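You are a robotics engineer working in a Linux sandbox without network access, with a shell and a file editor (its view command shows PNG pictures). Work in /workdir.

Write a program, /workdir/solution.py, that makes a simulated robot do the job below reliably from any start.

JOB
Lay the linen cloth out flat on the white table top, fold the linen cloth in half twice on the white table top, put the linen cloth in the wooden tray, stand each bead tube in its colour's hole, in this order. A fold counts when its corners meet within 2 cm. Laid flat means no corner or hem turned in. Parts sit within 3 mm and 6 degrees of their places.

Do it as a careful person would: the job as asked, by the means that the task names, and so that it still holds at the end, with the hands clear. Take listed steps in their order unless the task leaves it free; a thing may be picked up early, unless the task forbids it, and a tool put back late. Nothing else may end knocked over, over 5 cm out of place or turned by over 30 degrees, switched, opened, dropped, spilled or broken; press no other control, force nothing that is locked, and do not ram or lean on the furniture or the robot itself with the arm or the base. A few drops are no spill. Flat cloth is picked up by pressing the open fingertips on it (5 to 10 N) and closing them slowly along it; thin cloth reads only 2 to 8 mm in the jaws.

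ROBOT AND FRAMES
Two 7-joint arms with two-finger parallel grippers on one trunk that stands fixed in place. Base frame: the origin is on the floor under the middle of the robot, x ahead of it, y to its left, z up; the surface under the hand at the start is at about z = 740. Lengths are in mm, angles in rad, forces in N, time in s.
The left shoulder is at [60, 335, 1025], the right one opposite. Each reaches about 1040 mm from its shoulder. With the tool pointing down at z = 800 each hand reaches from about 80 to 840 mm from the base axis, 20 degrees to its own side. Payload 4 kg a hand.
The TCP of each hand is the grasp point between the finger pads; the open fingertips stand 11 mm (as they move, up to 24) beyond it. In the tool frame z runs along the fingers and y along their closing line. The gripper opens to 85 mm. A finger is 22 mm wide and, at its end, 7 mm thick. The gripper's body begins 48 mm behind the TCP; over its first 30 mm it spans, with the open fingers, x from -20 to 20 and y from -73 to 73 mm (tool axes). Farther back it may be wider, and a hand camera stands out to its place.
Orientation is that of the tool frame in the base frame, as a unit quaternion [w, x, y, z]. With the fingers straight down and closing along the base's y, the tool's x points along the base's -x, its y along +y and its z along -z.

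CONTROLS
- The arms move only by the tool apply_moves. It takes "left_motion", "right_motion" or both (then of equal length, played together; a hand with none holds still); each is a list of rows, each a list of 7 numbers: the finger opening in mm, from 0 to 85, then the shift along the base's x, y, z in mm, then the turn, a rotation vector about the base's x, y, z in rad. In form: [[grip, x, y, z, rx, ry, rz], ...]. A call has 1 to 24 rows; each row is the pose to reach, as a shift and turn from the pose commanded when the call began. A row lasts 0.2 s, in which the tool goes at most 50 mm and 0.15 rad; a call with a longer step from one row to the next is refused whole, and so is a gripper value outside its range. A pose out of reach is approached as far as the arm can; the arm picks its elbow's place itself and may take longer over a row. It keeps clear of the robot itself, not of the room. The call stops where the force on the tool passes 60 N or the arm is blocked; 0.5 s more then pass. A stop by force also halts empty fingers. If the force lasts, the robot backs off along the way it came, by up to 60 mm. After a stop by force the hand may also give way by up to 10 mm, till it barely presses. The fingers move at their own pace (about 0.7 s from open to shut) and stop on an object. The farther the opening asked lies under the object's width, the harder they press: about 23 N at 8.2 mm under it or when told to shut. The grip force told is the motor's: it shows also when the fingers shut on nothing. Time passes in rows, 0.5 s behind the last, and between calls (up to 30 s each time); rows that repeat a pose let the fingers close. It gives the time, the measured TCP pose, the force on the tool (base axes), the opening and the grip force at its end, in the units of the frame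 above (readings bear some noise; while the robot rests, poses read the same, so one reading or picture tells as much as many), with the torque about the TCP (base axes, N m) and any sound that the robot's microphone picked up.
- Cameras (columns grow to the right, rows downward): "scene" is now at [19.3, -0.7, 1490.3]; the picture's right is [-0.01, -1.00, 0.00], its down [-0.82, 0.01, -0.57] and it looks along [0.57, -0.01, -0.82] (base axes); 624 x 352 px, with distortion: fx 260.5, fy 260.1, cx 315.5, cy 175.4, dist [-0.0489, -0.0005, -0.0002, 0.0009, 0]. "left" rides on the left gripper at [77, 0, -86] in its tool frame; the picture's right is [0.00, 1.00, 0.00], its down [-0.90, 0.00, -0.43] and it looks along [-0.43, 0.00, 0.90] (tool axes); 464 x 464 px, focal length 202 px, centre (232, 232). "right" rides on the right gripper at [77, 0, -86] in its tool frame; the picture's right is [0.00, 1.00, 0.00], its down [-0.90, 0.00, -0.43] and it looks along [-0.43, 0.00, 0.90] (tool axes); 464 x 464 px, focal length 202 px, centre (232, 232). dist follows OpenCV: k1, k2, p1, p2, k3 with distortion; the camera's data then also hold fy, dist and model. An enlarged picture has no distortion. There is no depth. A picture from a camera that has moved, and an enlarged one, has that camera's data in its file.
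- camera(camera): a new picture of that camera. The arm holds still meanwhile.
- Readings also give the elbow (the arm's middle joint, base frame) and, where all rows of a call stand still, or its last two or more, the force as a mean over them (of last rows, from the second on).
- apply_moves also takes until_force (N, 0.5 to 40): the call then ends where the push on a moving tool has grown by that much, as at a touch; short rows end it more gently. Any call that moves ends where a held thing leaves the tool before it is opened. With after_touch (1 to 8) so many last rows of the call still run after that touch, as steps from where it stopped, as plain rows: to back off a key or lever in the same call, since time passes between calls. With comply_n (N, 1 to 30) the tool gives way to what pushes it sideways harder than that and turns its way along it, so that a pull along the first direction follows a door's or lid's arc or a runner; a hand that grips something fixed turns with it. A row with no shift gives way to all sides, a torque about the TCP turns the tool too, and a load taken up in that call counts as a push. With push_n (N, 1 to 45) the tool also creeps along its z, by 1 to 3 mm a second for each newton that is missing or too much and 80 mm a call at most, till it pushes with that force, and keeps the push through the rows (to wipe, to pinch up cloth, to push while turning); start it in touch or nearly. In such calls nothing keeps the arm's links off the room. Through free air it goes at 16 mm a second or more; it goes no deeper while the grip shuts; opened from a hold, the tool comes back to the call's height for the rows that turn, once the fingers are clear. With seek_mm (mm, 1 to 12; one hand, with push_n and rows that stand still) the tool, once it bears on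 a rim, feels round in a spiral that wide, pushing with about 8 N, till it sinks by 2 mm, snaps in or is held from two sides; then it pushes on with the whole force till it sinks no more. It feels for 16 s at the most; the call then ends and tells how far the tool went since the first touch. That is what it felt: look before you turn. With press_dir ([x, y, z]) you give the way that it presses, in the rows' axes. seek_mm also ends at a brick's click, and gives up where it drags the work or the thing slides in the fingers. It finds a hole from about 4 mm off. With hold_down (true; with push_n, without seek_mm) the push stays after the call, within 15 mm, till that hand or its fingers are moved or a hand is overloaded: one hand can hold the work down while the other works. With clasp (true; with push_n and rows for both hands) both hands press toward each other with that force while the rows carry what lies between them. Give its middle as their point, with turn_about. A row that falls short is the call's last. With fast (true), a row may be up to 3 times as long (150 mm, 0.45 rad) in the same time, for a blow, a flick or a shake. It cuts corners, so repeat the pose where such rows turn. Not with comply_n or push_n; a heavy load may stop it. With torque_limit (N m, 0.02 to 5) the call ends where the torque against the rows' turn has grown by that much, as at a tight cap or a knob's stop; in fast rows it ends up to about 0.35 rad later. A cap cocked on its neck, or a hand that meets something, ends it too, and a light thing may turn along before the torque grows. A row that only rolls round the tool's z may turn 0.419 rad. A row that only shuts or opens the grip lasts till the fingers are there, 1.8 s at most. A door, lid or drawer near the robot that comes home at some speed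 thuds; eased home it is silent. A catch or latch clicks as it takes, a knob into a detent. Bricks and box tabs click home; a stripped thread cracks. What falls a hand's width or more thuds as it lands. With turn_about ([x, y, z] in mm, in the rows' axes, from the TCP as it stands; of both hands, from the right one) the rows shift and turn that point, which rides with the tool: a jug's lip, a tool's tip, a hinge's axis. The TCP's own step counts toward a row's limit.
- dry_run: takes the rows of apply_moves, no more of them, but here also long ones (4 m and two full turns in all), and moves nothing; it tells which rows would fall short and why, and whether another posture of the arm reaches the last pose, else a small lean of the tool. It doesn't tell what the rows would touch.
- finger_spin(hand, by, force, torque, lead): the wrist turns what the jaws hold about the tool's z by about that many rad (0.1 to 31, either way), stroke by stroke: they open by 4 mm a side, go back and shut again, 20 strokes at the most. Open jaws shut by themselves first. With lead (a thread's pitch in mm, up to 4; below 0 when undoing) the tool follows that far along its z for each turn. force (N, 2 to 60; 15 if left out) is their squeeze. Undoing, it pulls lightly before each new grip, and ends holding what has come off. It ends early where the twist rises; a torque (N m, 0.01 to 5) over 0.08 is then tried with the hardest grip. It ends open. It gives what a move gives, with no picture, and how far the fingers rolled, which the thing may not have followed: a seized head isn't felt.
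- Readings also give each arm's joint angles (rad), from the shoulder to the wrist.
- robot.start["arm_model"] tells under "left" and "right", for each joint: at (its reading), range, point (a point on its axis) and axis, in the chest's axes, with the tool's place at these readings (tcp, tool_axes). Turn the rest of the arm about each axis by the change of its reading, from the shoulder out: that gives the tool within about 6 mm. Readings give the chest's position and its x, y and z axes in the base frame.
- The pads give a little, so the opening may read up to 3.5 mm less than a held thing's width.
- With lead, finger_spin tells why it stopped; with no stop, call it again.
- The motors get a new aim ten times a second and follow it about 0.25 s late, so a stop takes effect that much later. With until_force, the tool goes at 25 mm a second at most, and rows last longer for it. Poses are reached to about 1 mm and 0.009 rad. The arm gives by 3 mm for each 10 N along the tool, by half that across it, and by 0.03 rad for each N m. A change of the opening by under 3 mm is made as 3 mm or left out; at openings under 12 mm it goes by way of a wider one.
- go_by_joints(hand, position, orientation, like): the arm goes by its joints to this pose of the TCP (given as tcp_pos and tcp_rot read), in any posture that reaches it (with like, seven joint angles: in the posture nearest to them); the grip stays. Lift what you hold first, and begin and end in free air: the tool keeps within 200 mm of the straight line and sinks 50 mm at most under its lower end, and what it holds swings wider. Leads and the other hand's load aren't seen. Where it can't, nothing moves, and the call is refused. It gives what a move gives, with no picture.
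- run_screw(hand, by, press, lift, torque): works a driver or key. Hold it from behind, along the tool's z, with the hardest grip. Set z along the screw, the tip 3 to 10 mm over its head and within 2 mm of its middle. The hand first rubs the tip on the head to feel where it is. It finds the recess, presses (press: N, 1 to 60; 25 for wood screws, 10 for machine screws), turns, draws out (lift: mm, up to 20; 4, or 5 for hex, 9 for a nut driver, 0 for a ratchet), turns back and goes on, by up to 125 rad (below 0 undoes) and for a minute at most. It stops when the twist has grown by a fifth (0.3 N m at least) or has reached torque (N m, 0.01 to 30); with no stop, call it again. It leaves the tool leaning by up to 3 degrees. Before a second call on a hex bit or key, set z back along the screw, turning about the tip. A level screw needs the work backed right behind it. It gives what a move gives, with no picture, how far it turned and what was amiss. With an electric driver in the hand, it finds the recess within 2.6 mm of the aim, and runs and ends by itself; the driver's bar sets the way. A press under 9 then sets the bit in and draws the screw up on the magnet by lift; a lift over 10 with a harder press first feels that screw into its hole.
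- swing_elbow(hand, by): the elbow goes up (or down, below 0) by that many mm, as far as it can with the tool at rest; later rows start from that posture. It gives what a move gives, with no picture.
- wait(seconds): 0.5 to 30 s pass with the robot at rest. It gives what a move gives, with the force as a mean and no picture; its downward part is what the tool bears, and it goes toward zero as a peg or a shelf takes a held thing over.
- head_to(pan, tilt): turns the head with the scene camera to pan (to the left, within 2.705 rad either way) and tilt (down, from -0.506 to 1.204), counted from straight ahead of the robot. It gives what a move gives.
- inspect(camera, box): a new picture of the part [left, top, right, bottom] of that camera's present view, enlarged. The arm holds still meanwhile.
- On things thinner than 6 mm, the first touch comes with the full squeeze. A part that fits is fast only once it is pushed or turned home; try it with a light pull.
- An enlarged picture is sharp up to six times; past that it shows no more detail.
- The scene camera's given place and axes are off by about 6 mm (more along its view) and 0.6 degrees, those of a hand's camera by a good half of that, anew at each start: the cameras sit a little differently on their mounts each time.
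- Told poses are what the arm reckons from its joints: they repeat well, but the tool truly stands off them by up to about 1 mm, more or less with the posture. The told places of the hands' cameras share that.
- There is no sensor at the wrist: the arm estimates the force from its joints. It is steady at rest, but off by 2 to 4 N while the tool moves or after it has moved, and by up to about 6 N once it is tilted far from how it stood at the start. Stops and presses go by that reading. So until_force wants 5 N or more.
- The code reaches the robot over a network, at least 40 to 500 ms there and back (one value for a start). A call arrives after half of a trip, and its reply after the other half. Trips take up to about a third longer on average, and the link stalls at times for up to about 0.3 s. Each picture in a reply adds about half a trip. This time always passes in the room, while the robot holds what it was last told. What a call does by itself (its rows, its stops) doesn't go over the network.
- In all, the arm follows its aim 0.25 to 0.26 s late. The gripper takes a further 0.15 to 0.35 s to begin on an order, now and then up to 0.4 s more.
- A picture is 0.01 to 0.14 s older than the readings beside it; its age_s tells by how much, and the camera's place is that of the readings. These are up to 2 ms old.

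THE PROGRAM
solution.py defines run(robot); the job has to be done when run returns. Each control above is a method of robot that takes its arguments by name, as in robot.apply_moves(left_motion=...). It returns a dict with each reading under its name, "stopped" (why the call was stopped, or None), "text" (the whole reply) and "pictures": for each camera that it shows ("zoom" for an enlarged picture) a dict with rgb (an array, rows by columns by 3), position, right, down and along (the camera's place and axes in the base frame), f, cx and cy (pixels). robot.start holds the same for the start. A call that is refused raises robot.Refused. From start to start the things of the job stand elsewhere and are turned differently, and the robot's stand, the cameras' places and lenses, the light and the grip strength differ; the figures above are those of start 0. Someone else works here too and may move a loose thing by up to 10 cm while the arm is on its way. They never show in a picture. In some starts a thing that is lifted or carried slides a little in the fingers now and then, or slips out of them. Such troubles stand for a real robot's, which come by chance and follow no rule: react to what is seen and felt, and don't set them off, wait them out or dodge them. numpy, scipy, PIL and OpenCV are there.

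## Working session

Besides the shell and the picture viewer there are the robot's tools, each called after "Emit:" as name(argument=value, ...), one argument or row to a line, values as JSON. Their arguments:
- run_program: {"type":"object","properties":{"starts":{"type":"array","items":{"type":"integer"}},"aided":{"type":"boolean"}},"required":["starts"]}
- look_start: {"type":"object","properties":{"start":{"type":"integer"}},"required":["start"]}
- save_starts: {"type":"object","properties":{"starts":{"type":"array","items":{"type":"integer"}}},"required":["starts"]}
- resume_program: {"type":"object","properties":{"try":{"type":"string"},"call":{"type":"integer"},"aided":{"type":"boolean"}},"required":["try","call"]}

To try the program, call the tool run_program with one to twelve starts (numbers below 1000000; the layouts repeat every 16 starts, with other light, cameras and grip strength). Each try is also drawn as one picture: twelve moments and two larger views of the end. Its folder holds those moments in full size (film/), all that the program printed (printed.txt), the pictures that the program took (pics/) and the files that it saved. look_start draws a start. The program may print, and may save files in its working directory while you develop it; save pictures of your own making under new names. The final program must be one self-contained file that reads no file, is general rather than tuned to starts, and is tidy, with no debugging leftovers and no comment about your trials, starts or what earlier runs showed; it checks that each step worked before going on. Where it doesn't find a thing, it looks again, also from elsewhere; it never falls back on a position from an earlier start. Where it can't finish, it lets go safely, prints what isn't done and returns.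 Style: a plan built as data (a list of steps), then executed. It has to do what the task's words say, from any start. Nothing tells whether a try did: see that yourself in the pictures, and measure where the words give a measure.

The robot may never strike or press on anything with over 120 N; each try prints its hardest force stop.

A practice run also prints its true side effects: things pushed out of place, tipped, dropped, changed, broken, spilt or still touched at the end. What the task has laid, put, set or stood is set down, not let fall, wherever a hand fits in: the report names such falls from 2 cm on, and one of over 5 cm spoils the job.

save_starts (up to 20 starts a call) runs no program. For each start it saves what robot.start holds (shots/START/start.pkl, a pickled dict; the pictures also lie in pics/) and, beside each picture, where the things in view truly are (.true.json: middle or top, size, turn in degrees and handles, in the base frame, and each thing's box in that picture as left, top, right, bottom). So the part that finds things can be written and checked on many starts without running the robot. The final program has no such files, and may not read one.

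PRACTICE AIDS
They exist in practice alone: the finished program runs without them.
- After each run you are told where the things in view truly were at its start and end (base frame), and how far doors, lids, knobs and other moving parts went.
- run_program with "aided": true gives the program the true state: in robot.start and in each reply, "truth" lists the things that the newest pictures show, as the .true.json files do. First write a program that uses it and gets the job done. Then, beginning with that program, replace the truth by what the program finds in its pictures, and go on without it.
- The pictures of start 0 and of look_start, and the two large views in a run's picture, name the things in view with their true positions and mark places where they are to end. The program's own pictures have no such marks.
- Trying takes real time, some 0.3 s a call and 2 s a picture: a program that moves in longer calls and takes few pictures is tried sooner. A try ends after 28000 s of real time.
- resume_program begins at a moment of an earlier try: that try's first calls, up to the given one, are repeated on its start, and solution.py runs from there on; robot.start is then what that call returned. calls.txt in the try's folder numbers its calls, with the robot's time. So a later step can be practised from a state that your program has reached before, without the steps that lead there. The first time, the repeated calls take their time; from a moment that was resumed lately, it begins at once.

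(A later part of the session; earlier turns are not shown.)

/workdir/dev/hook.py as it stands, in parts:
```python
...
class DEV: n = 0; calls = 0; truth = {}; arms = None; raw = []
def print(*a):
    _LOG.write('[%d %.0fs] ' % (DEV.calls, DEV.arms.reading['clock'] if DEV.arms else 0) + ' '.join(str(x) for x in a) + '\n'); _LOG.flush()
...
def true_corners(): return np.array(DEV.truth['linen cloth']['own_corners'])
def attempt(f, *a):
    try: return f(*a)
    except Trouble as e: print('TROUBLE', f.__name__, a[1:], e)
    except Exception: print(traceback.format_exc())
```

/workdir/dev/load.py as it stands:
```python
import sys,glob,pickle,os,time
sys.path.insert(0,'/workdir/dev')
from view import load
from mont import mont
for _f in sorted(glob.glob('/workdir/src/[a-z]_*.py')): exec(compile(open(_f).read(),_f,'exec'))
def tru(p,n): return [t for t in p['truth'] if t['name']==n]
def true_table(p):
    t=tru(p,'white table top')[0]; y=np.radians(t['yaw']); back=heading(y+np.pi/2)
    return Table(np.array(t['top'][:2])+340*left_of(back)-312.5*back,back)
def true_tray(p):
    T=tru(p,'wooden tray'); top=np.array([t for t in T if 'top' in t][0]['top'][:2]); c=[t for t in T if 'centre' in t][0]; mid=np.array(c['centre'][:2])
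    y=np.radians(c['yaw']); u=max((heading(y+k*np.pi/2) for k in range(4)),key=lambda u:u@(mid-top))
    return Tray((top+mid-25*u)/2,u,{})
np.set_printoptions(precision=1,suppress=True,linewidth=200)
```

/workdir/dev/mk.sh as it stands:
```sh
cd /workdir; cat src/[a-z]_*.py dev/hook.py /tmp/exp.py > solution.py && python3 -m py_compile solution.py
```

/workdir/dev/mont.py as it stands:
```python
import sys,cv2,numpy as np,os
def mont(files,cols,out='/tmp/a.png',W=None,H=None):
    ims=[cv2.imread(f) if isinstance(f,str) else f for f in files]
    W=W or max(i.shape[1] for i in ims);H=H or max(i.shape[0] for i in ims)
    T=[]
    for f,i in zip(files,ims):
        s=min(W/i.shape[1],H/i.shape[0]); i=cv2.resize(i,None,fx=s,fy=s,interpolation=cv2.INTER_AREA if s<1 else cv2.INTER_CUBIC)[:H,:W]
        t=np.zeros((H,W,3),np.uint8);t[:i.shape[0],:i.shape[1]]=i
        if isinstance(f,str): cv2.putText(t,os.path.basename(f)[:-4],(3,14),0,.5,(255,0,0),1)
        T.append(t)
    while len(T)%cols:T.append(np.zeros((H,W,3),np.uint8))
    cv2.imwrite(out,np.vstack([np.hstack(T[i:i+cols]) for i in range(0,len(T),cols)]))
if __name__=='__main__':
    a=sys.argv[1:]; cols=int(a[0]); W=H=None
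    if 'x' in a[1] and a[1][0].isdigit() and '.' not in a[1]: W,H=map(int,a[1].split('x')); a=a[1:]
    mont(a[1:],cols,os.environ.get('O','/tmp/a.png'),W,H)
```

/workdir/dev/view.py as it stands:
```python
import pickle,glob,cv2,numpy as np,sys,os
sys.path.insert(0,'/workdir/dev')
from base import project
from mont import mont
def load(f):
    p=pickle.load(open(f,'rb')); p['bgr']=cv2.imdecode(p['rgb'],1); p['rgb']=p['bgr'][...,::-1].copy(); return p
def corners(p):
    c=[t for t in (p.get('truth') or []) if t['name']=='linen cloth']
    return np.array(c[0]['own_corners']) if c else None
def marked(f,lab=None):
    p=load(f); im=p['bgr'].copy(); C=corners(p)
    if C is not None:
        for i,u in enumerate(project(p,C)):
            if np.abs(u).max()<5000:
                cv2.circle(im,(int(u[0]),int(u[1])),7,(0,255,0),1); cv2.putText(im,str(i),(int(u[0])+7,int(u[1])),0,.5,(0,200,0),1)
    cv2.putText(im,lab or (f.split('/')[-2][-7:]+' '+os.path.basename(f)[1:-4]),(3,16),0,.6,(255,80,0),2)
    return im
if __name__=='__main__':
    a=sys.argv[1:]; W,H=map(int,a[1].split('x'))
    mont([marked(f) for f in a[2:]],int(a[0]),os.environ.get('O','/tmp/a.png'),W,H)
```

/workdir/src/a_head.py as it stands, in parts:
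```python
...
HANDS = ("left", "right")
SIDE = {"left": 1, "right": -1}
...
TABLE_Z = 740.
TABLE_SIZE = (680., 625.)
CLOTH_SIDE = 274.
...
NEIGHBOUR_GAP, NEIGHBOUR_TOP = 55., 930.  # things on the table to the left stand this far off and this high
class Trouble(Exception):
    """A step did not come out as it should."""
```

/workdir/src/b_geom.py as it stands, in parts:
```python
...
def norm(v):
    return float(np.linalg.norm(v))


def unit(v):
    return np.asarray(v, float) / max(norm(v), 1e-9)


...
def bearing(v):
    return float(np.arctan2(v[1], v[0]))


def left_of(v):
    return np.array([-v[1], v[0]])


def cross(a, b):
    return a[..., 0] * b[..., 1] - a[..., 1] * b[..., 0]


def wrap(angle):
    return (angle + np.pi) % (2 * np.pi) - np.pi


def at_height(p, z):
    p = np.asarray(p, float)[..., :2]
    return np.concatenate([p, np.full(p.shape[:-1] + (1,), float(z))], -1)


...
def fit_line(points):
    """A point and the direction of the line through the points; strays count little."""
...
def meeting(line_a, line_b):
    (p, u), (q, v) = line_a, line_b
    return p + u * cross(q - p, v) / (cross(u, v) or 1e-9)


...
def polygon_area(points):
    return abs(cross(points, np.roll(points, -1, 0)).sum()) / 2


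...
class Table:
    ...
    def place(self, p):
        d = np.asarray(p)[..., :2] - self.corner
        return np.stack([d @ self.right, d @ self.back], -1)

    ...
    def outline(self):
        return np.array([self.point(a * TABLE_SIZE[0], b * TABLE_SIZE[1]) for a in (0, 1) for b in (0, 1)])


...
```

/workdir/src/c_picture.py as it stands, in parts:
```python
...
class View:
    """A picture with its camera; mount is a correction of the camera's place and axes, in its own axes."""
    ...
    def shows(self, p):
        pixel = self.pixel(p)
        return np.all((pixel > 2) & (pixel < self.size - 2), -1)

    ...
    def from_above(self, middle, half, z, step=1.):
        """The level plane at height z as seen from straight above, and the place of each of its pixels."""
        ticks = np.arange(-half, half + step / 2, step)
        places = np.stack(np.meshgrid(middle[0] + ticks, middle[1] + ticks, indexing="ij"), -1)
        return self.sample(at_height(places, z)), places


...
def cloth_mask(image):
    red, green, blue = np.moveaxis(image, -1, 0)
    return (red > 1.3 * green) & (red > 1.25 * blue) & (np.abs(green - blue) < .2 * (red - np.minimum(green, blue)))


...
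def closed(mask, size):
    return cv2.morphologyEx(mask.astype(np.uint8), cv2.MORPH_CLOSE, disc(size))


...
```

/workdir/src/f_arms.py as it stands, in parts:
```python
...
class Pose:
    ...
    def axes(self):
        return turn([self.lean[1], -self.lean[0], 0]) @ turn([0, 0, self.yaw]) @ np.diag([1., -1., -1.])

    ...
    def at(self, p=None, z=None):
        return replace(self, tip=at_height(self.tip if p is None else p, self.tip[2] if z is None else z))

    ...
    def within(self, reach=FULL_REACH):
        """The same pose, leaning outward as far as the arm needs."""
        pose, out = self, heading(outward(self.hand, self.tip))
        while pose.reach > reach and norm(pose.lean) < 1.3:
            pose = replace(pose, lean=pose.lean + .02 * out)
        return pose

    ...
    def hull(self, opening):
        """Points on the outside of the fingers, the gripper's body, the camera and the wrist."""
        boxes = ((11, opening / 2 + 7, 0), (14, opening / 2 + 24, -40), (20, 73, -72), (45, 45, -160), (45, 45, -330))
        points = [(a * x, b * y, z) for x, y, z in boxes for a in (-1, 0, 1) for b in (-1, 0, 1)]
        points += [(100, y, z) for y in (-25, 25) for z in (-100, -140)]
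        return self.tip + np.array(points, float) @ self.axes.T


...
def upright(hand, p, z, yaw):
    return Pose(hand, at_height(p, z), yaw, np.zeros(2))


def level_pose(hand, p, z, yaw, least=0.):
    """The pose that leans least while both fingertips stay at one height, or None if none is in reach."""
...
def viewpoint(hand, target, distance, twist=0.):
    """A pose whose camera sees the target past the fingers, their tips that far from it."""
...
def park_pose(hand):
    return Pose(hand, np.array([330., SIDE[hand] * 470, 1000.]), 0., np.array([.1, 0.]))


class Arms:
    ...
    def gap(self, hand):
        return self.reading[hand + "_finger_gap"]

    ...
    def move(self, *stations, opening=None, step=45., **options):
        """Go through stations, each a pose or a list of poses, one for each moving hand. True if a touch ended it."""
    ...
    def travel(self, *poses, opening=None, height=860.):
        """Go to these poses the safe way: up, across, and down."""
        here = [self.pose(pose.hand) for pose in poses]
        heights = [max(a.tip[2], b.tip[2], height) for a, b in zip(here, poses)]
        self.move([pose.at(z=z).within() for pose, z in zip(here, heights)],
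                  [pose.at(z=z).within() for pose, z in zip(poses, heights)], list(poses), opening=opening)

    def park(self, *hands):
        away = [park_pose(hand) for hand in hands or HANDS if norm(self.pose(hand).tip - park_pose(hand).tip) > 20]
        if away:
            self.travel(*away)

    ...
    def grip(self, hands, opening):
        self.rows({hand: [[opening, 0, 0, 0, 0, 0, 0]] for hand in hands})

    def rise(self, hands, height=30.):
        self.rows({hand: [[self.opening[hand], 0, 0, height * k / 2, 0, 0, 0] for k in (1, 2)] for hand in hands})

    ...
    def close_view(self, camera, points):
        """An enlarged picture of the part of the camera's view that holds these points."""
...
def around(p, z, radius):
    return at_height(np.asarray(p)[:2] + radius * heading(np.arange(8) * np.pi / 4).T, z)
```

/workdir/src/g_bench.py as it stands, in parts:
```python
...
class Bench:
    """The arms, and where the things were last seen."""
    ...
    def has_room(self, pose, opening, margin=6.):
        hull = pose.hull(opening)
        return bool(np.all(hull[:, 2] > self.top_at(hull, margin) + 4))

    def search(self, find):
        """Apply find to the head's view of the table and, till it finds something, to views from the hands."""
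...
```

```bash
cd /workdir; grep -l "left the tool" runs/*/log.txt runs/*/printed.txt 2>/dev/null | head; cat > src/e_outline.py <<'E'
# ---------------------------------------------------------------- finding the cloth

@dataclass
class Corner:
    """A convex corner of the cloth's outline."""
    index: int          # of its point on the outline
    point: np.ndarray
    tip: np.ndarray     # where its two edges would meet
    inward: np.ndarray
    angle: float        # between its edges, in degrees
    legs: tuple         # how far each edge runs straight

    @property
    def blunt(self):
        return norm(self.tip - self.point)

    @property
    def likeness(self):
        """How much it looks like one of the cloth's own four corners, from 0 to 1."""
        return float(np.exp(-((self.angle - 88) / 17) ** 2 - (max(self.blunt - 3, 0) / 4) ** 2) * min(min(self.legs) / 45, 1))


class Cloth:
    """The cloth as it lies: its outline, anticlockwise with a point every mm, and the outline's corners."""

    def __init__(self, outline):
        self.outline = outline
        self.area = polygon_area(outline)
        self.middle = (outline.mean(0) + np.array(cv2.minAreaRect(outline.astype(np.float32))[0])) / 2
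        before, after = outline - np.roll(outline, 10, 0), np.roll(outline, -10, 0) - outline
        bend = np.arctan2(cross(before, after), (before * after).sum(1))
        sharpest = (bend > .45) & (bend >= maximum_filter1d(bend, 25, mode="wrap"))
        self.corners = [self.corner_at(index) for index in np.flatnonzero(sharpest)]

    def stretch(self, start, end):
        """The points of the outline from one index on to another."""
        return self.outline[(start + np.arange((end - start) % len(self.outline) + 1)) % len(self.outline)]

    def corner_at(self, index):
        lines, legs = [], []
        for way in (-1, 1):
            edge = self.outline[(index + way * np.arange(4, 300)) % len(self.outline)]
            leg = next((k for k in range(12, len(edge), 3) if np.abs(sag(edge[:k])).max() > 1.5 + .02 * k), len(edge))
            lines.append(fit_line(edge[:min(leg - 2, 36)]))
            legs.append(leg + 2)
        point, tip = self.outline[index], meeting(*lines)
        angle = np.degrees(np.arccos(np.clip(lines[0][1] @ lines[1][1], -1, 1)))
        inward = unit(lines[0][1] + lines[1][1] + .05 * left_of(lines[1][1]))
        return Corner(index, point, tip if norm(tip - point) < 40 else point - 40 * inward, inward, angle, tuple(legs))

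    def four_corners(self):
        """The four points of the outline that span the largest quadrilateral, anticlockwise, as indices."""
        count = len(self.outline)
        box = cv2.boxPoints(cv2.minAreaRect(self.outline.astype(np.float32)))
        picks = sorted(int(np.linalg.norm(self.outline - p, axis=1).argmin()) for p in box)
        for k in list(range(4)) * 2:
            a, b = picks[k - 1], picks[(k + 1) % 4]
            picks[k] = (a + int(np.argmin(sag(self.stretch(a, b))))) % count
        return picks

    def flaw(self):
        """What keeps it from lying flat, or None."""
        picks = self.four_corners()
        points = self.outline[picks]
        sides = np.linalg.norm(points - np.roll(points, 1, 0), axis=1)
        if self.area < .93 * CLOTH_SIDE ** 2 or sides.min() < CLOTH_SIDE - 18:
            return "it is not spread out"
        if max(np.abs(sag(self.stretch(picks[k - 1], picks[k]))).max() for k in range(4)) > 13:
            return "a hem is turned in"
        if any(corner.blunt > 5 or not 70 < corner.angle < 106 for corner in map(self.corner_at, picks)):
            return "a corner is turned in"
        return None


def sag(points):
    """How far each point lies to the left of the chord from the first to the last."""
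    return cross(unit(points[-1] - points[0]), points - points[0])


def find_cloth(view, middle, half, table=None, z=TABLE_Z + 1):
    """The largest patch of the cloth's colour round the middle, as it shows against the table top."""
    step = 1. if half > 150 else .5
    image, places = view.from_above(middle, half, z, step)
    mask = closed(cloth_mask(image), 3)
    if table is not None:
        mask &= table.holds(places, -NEIGHBOUR_GAP)
    contours = cv2.findContours(mask, cv2.RETR_EXTERNAL, cv2.CHAIN_APPROX_NONE)[0]
    if not contours or max(map(cv2.contourArea, contours)) * step ** 2 < 1500:
        return None
    columns, rows = max(contours, key=cv2.contourArea)[:, 0].T
    points = gaussian_filter1d(places[rows, columns], 1 / step, axis=0, mode="wrap")
    if cross(points, np.roll(points, -1, 0)).sum() < 0:
        points = points[::-1]
    points = np.vstack([points, points[:1]])
    run = np.concatenate([[0], np.cumsum(np.linalg.norm(np.diff(points, axis=0), axis=1))])
    return Cloth(np.stack([np.interp(np.arange(0, run[-1]), run, column) for column in points.T], 1))


E
cat > src/h_handle.py <<'E'
# ---------------------------------------------------------------- looking at the cloth and taking hold of it

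DOWN = [0, 0, -1]


def look_at_cloth(bench, near=None, half=250.):
    """The cloth, from straight above if the left hand gets there; the table's edges are measured along with it."""
    arms, table = bench.arms, bench.table
    for _ in range(3):
        if near is None:
            rough = bench.search(lambda view: find_cloth(view, table.point(TABLE_SIZE[0] / 2, 280), 500, table))
            if rough is None:
                break
            near = rough.middle
        arms.travel(viewpoint("left", at_height(near, TABLE_Z), 280), park_pose("right"), opening=85)
        view = arms.close_view("left", around(near, TABLE_Z, half))
        cloth = find_cloth(view, near, half + 60, table)
        if cloth is not None and np.all(view.shows(at_height(cloth.outline + 4 * (cloth.outline - cloth.middle) / 100, TABLE_Z))):
            return cloth
        near, half = None if cloth is None else cloth.middle, 290.
    raise Trouble("the cloth was not found")


def pinch_options(bench, hand, p, ridge, opening, slack=.8):
    """Poses that pinch up a ridge along about this bearing at p, with their costs, the best first."""
    options = []
    for off in np.arange(-slack, slack + .01, .1):
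        for yaw in (ridge + off, ridge + off + np.pi):
            pose = level_pose(hand, p, TABLE_Z, yaw)
            if pose and abs(pose.twist) < 2.3 and bench.has_room(pose, opening):
                options.append((abs(off) + 1.5 * norm(pose.lean) + .1 * abs(pose.twist), pose))
    return sorted(options, key=lambda option: option[0])


def apart(left, right, opening):
    return np.linalg.norm(left.hull(opening)[:, None] - right.hull(opening), axis=-1).min() > 42


def touch_down(arms, poses, opening):
    """Bring the fingertips to just above the cloth."""
    high = [pose.at(z=TABLE_Z + 55) for pose in poses]
    arms.move(high, high, [pose.at(z=TABLE_Z + 8 + 11 * np.sin(norm(pose.lean))) for pose in poses], opening=opening)


def pinch(arms, poses, opening, force):
    """Press the open fingertips on the cloth, close them along it, and lift a little. True if all hold cloth."""
    hands = [pose.hand for pose in poses]
    touch_down(arms, poses, opening)
    openings = [opening] * 4 + list(np.arange(opening - 10, 11, -10)) + [0, 0]
    arms.rows({hand: [[grip, 0, 0, 0, 0, 0, 0] for grip in openings] for hand in hands}, push_n=force, press_dir=DOWN)
    arms.rise(hands)
    print("pinched", [(hand, arms.gap(hand)) for hand in hands])
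    return holds_cloth(arms, hands)


def holds_cloth(arms, hands):
    return all(arms.gap(hand) > 1. for hand in hands)


def stroke(bench, p, way, length=20., force=4.):
    """Smooth the cloth with the shut fingers, from p along a way."""
    options = [option for hand in HANDS for option in pinch_options(bench, hand, p, bearing(way) + np.pi / 2, 0, 1.5)]
    if options:
        pose = min(options, key=lambda option: option[0] + (option[1].hand == "right"))[1]
        bench.arms.park(*(hand for hand in HANDS if hand != pose.hand))
        bench.arms.travel(pose.at(z=TABLE_Z + 55), opening=0, height=820.)
        bench.arms.move(pose.at(z=TABLE_Z + 8 + 11 * np.sin(norm(pose.lean))))
        shifts = [0, 0, 0, *np.arange(5, length + 1, 5)]
        bench.arms.rows({pose.hand: [[0, *(shift * way), 0, 0, 0, 0] for shift in shifts]}, push_n=force, press_dir=DOWN)
        bench.arms.rise([pose.hand], 50)


E
cat > src/i_flat.py <<'E'
# ---------------------------------------------------------------- laying the cloth flat

CORNER_DEPTH, CORNER_OPENING = 26., 44.
LANE = 147.             # from the table's left edge to the middle of the strip that the cloth is laid on
HEM_SPAN = CLOTH_SIDE - 59.
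HEM_LAY = ((0, 290), (30, 250), (130, 160), (220, 70), (270, 25), (300, 10))       # depth and height of the hands
CORNER_LAY = ((20, 400), (50, 350), (170, 230), (290, 110), (360, 35), (400, 12))


@dataclass
class Hold:
    """A corner of the outline, the pose that pinches it, and the hand's yaw when the corner is laid down."""
    corner: Corner
    pose: Pose
    final_yaw: float


def hold_options(bench, hand, corner, final_place, final_inward):
    options = []
    p = corner.point + (CORNER_DEPTH - min(corner.blunt, 8)) * corner.inward
    for cost, pose in pinch_options(bench, hand, p, bearing(corner.inward), CORNER_OPENING) if bench.table.holds(p, 12) else ():
        final = upright(hand, final_place, TABLE_Z + 10, pose.yaw + bearing(final_inward) - bearing(corner.inward)).within()
        if abs(final.twist) < 2.4 and bench.has_room(final, CORNER_OPENING):
            options.append((cost + .1 * abs(final.twist - pose.twist), Hold(corner, pose, final.yaw)))
    return options[:6]


def lay_place(table, depth, way, across=0.):
    """A place on the lane; way is 1 when the cloth is laid away from the robot and -1 when toward it."""
    return table.point(LANE + across, depth if way > 0 else 345 - depth)


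def choose_hem(bench, cloth):
    """The two corners that most likely end a hem and that the hands can take, with the way to lay them."""
    table, best = bench.table, (.9, None)
    for first in cloth.corners:
        for second in cloth.corners:
            length = norm(second.point - first.point)
            if not 135 < length < CLOTH_SIDE + 25 or max(first.likeness, second.likeness) < .35:
                continue
            edge = cloth.stretch(first.index, second.index)
            whole = np.exp(-((length - CLOTH_SIDE + 4) / 25) ** 2)
            crooked = np.abs(sag(edge)).max()
            if crooked > 14 + 40 * first.likeness * second.likeness:
                continue
            worth = first.likeness + second.likeness + whole + length / 500 - crooked / 60
            out = -left_of(unit(second.point - first.point))
            for way, corners in ((1, (second, first)), (-1, (first, second))):
                swing = abs(wrap(bearing(way * table.back) - bearing(out)))
                if swing > 2. or worth <= best[0]:
                    continue
                options = [hold_options(bench, hand, corner, lay_place(table, 300, way, -SIDE[hand] * HEM_SPAN / 2),
                                        SIDE[hand] * table.right - way * table.back) for hand, corner in zip(HANDS, corners)]
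                for cost_left, left in options[0]:
                    for cost_right, right in options[1]:
                        value = worth - .15 * swing - .15 * (cost_left + cost_right) - .05 * (way < 0)
                        if value > best[0] and apart(left.pose, right.pose, CORNER_OPENING):
                            best = (value, ([left, right], way))
    return best[1]


def choose_corner(bench, cloth, avoid):
    """The corner that is most likely one of the cloth's own and that a hand can take."""
    table, best = bench.table, (-np.inf, None)
    corners = cloth.corners + [cloth.corner_at(index) for index in cloth.four_corners()]
    for corner in corners:
        worth = corner.likeness + .3 * np.exp(-corner.blunt / 4) + norm(corner.point - cloth.middle) / 500 \
            - sum(norm(corner.point - p) < 50 for p in avoid)
        for hand in HANDS:
            for cost, hold in hold_options(bench, hand, corner, lay_place(table, 400, 1), -table.back):
                value = worth - .2 * cost - .1 * (hand == "right")
                if value > best[0]:
                    best = (value, hold)
    return best[1]


def take_corners(bench, holds):
    """Look at each corner closely and pinch it. True if all are held."""
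    arms, poses = bench.arms, []
    hands = [hold.pose.hand for hold in holds]
    arms.park(*(hand for hand in HANDS if hand not in hands)) if len(hands) < 2 else None
    arms.travel(*(replace(hold.pose, tip=hold.pose.tip - hold.pose.axes @ [25, 0, 100]) for hold in holds), opening=60)
    for hold in holds:
        pose, corner = hold.pose, hold.corner
        near = find_cloth(arms.close_view(pose.hand, around(corner.point, TABLE_Z, 90)), corner.point, 110)
        again = min(near.corners, key=lambda other: norm(other.point - corner.point), default=None) if near else None
        if again is not None and norm(again.point - corner.point) < 30:
            pose = pose.at(again.point + (CORNER_DEPTH - min(again.blunt, 8)) * again.inward)
        elif near is None or cv2.pointPolygonTest(near.outline.astype(np.float32), tuple(pose.tip[:2]), False) < 0:
            return False
        poses.append(pose)
    return pinch(arms, poses, CORNER_OPENING, 9)


def release(arms, poses, opening):
    """Open the fingers just above the table and lift them clear."""
    low = [pose.at(z=pose.tip[2] + abs(pose.axes[2, 1]) * opening / 2) for pose in poses]
    arms.move(low, low, low, low, opening=opening)
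    arms.rise([pose.hand for pose in poses], 40)


def lay_by_hem(bench, holds, way):
    """Hang the cloth from both hands with the hem between them taut, and lay it down along the lane."""
    arms, table = bench.arms, bench.table

    def hands_at(depth, height, span):
        return [upright(hand, lay_place(table, depth, way, -SIDE[hand] * span / 2), TABLE_Z + height, hold.final_yaw).within(700)
                for hand, hold in zip(HANDS, holds)]

    span = min(norm(holds[0].pose.tip - holds[1].pose.tip) - 30, HEM_SPAN - 30)
    middle = np.mean([hold.pose.tip[:2] for hold in holds], 0)
    along = unit(holds[0].pose.tip[:2] - holds[1].pose.tip[:2])
    arms.move([hold.pose.at(middle + SIDE[hold.pose.hand] * along * (span + 15) / 2, TABLE_Z + 210).within() for hold in holds],
              hands_at(*HEM_LAY[0], max(span, 150)), step=40)
    arms.move(hands_at(*HEM_LAY[0], HEM_SPAN), step=8, until_force=5)
    span = norm(arms.pose("left").tip - arms.pose("right").tip)
    print("span", round(span), [arms.gap(hand) for hand in HANDS])
    stations = [hands_at(depth, height, span) for depth, height in HEM_LAY[1:]]
    arms.move(*stations, step=25)
    release(arms, stations[-1], CORNER_OPENING)


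def lay_by_corner(bench, hold):
    """Hang the cloth from one corner and lay it down along the lane, so that the lowest corner comes free."""
    arms = bench.arms
    stations = [upright(hold.pose.hand, lay_place(bench.table, depth, 1), TABLE_Z + height, hold.final_yaw).within(700)
                for depth, height in CORNER_LAY]
    arms.move(hold.pose.at(z=TABLE_Z + 250).within(), stations[0], stations[0], step=40)
    arms.move(*stations[1:], step=28)
    release(arms, stations[-1:], CORNER_OPENING)


def spread_once(bench, cloth, avoid):
    """One lay, by a hem if one offers and by a corner if not. Gives the places where the cloth was let go."""
    hem = choose_hem(bench, cloth)
    holds = hem[0] if hem else [choose_corner(bench, cloth, avoid)]
    if holds[0] is None:
        raise Trouble("no corner of the cloth is in reach")
    report(bench, cloth, holds, hem and hem[1])
    hands = [hold.pose.hand for hold in holds]
    if not take_corners(bench, holds):
        bench.arms.grip(hands, CORNER_OPENING)
        return [hold.corner.point for hold in holds]
    if hem:
        lay_by_hem(bench, *hem)
    else:
        lay_by_corner(bench, holds[0])
    return [bench.arms.pose(hand).tip[:2] for hand in hands]


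def lay_flat(bench):
    cloth, avoid, smoothed = look_at_cloth(bench), [], False
    for _ in range(LAYS):
        flaw = cloth.flaw()
        report(bench, cloth, [], flaw)
        if flaw is None:
            return
        creased = [corner for corner in map(cloth.corner_at, cloth.four_corners()) if corner.angle < 82 or corner.blunt > 4]
        if cloth.area > .88 * CLOTH_SIDE ** 2 and not smoothed and creased:
            for corner in creased:
                way = unit(corner.point - cloth.middle)
                stroke(bench, corner.point - 30 * way, way)
            smoothed = True
        else:
            avoid, smoothed = spread_once(bench, cloth, avoid), False
        cloth = look_at_cloth(bench, bench.table.point(LANE, 190))
    report(bench, cloth, [], cloth.flaw())
    raise Trouble("the cloth does not lie flat")


E
cat >> dev/hook.py <<'E'
def report(bench, cloth, holds, what):
    C = true_corners(); T = bench.table
    if not holds:
        print('STATE', what, 'area', round(cloth.area / 274 ** 2, 2), 'open', DEV.truth['linen cloth']['lies_open'], np.round(np.c_[T.place(C), C[:, 2] - 740]).astype(int).tolist())
        DEV.states = getattr(DEV, 'states', []) + [DEV.calls]
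    else:
        print('  ACT', {None: 'kite', 1: 'away', -1: 'toward'}[what], *['%s c%d@%d a%d l%.2f lean%.1f' % (h.pose.hand[0], np.linalg.norm(C[:, :2] - h.corner.point, axis=1).argmin(), np.linalg.norm(C[:, :2] - h.corner.point, axis=1).min(), h.corner.angle, h.corner.likeness, norm(h.pose.lean)) for h in holds], 'L%d' % norm(holds[0].corner.point - holds[-1].corner.point))
E
cat > /tmp/exp.py <<'E'
LAYS=4
def run(robot):
    b=Bench(robot); attempt(find_the_table,b)
    attempt(lay_flat,b)
E
sh dev/mk.sh; cat > /tmp/t1.py <<'E'
exec(open('dev/load.py').read())
class B(Bench):
    def __init__(s): s.tubes={}; s.placed=set()
for k in range(16):
    p=load(f'data/{k}/d004_heap.pkl'); p0=load(f'data/{k}/d001_scene.pkl'); b=B(); b.table=true_table(p0); b.tray=true_tray(p0); C=np.array(tru(p0,'linen cloth')[0]['own_corners'])
    t0=time.time(); c0=find_cloth(View(p0),b.table.point(340,280),500,b.table); c=find_cloth(View(p),c0.middle,300,b.table); hem=choose_hem(b,c); H=hem[0] if hem else [choose_corner(b,c,[])]
    print(k,'%.1fs'%(time.time()-t0),c.flaw(),hem and hem[1],*['%s c%d@%d a%d l%.2f lean%.1f' % (h.pose.hand[0], np.linalg.norm(C[:, :2] - h.corner.point, axis=1).argmin(), np.linalg.norm(C[:, :2] - h.corner.point, axis=1).min(), h.corner.angle, h.corner.likeness, norm(h.pose.lean)) for h in H])
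E
python3 /tmp/t1.py
```

```text
runs/005_start3/log.txt
runs/006_start4/log.txt
runs/007_start87/log.txt
runs/018_start6/log.txt
0 1.6s it is not spread out None l c3@3 a90 l0.87 lean0.5
1 0.8s it is not spread out None l c3@1 a93 l0.91 lean0.0
2 1.6s it is not spread out None l c3@6 a96 l0.71 lean0.3
3 1.3s it is not spread out None l c2@4 a80 l0.57 lean0.0
4 0.9s it is not spread out None l c2@0 a78 l0.48 lean0.0
5 1.6s it is not spread out None l c2@4 a90 l0.64 lean0.0
6 1.0s it is not spread out None l c3@42 a89 l0.70 lean0.0
7 1.2s it is not spread out None l c0@3 a88 l1.00 lean0.0
8 1.2s it is not spread out None l c3@2 a92 l0.67 lean0.0
9 1.2s it is not spread out None l c2@3 a80 l0.69 lean0.0
10 1.0s it is not spread out None l c2@48 a87 l1.00 lean0.0
11 0.7s it is not spread out None l c2@4 a80 l0.71 lean0.0
12 0.6s it is not spread out None l c0@2 a87 l1.00 lean0.0
13 1.4s it is not spread out None l c2@4 a86 l0.57 lean0.0
14 0.9s it is not spread out None l c3@2 a88 l0.71 lean0.0
15 1.3s it is not spread out None l c3@1 a90 l0.98 lean0.0
```

```bash
cd /workdir; grep -B1 -A1 "left the tool" runs/005_start3/log.txt runs/006_start4/log.txt runs/007_start87/log.txt | cut -c1-250
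```

```text
runs/005_start3/log.txt-pinch t46/105 L[742, 207, 784] f[0, 1, 2] g1.6 R[627, 81, 740] f[0, 0, 8] g0.0 [[595, 184, 757], [637, 125, 741], [636, 82, 740], [751, 193, 757]] 0.22
runs/005_start3/log.txt:stopped stopped in row 2 (right hand): the held thing left the tool; the commanded pose is now the measured one
runs/005_start3/log.txt-up t47/111 L[742, 207, 864] f[0, 0, 0] g1.6 R[625, 80, 812] f[1, -1, -2] g0.0 [[613, 207, 774], [665, 149, 742], [670, 134, 747], [763, 186, 845]] 0.19
--
runs/006_start4/log.txt-pinch t94/279 L[705, 320, 741] f[-2, 1, 6] g0.0 R[708, 98, 745] f[0, 1, 7] g5.2 [[658, 151, 741], [736, 143, 741], [739, 111, 761], [700, 337, 740]] 0.35
runs/006_start4/log.txt:stopped stopped in row 3 (right hand): the held thing left the tool; the commanded pose is now the measured one
runs/006_start4/log.txt-up t95/284 L[704, 320, 835] f[0, 1, 0] g0.0 R[706, 97, 836] f[2, 2, -1] g0.0 [[658, 151, 741], [736, 142, 741], [738, 111, 761], [703, 340, 741]] 0.37
--
runs/007_start87/log.txt-T 3 28 32.0 10 10.0 0.35 | 88 [-2. -4.] 742 | 4.2 744.4 9.7 13.4 | 1.1 0.8 [26. -4. 14.] [ 16. -13.  26.]
runs/007_start87/log.txt:stopped stopped in row 3 (left hand): the held thing left the tool; the commanded pose is now the measured one
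runs/007_start87/log.txt-T 0 16 32.0 10 6.0 0.0 | 58 [-3. -5.] 741 | 1.4 742.5 6.9 17.9 | 2.8 2.8 [15. -0. -1.] [15. -0. -1.]
```

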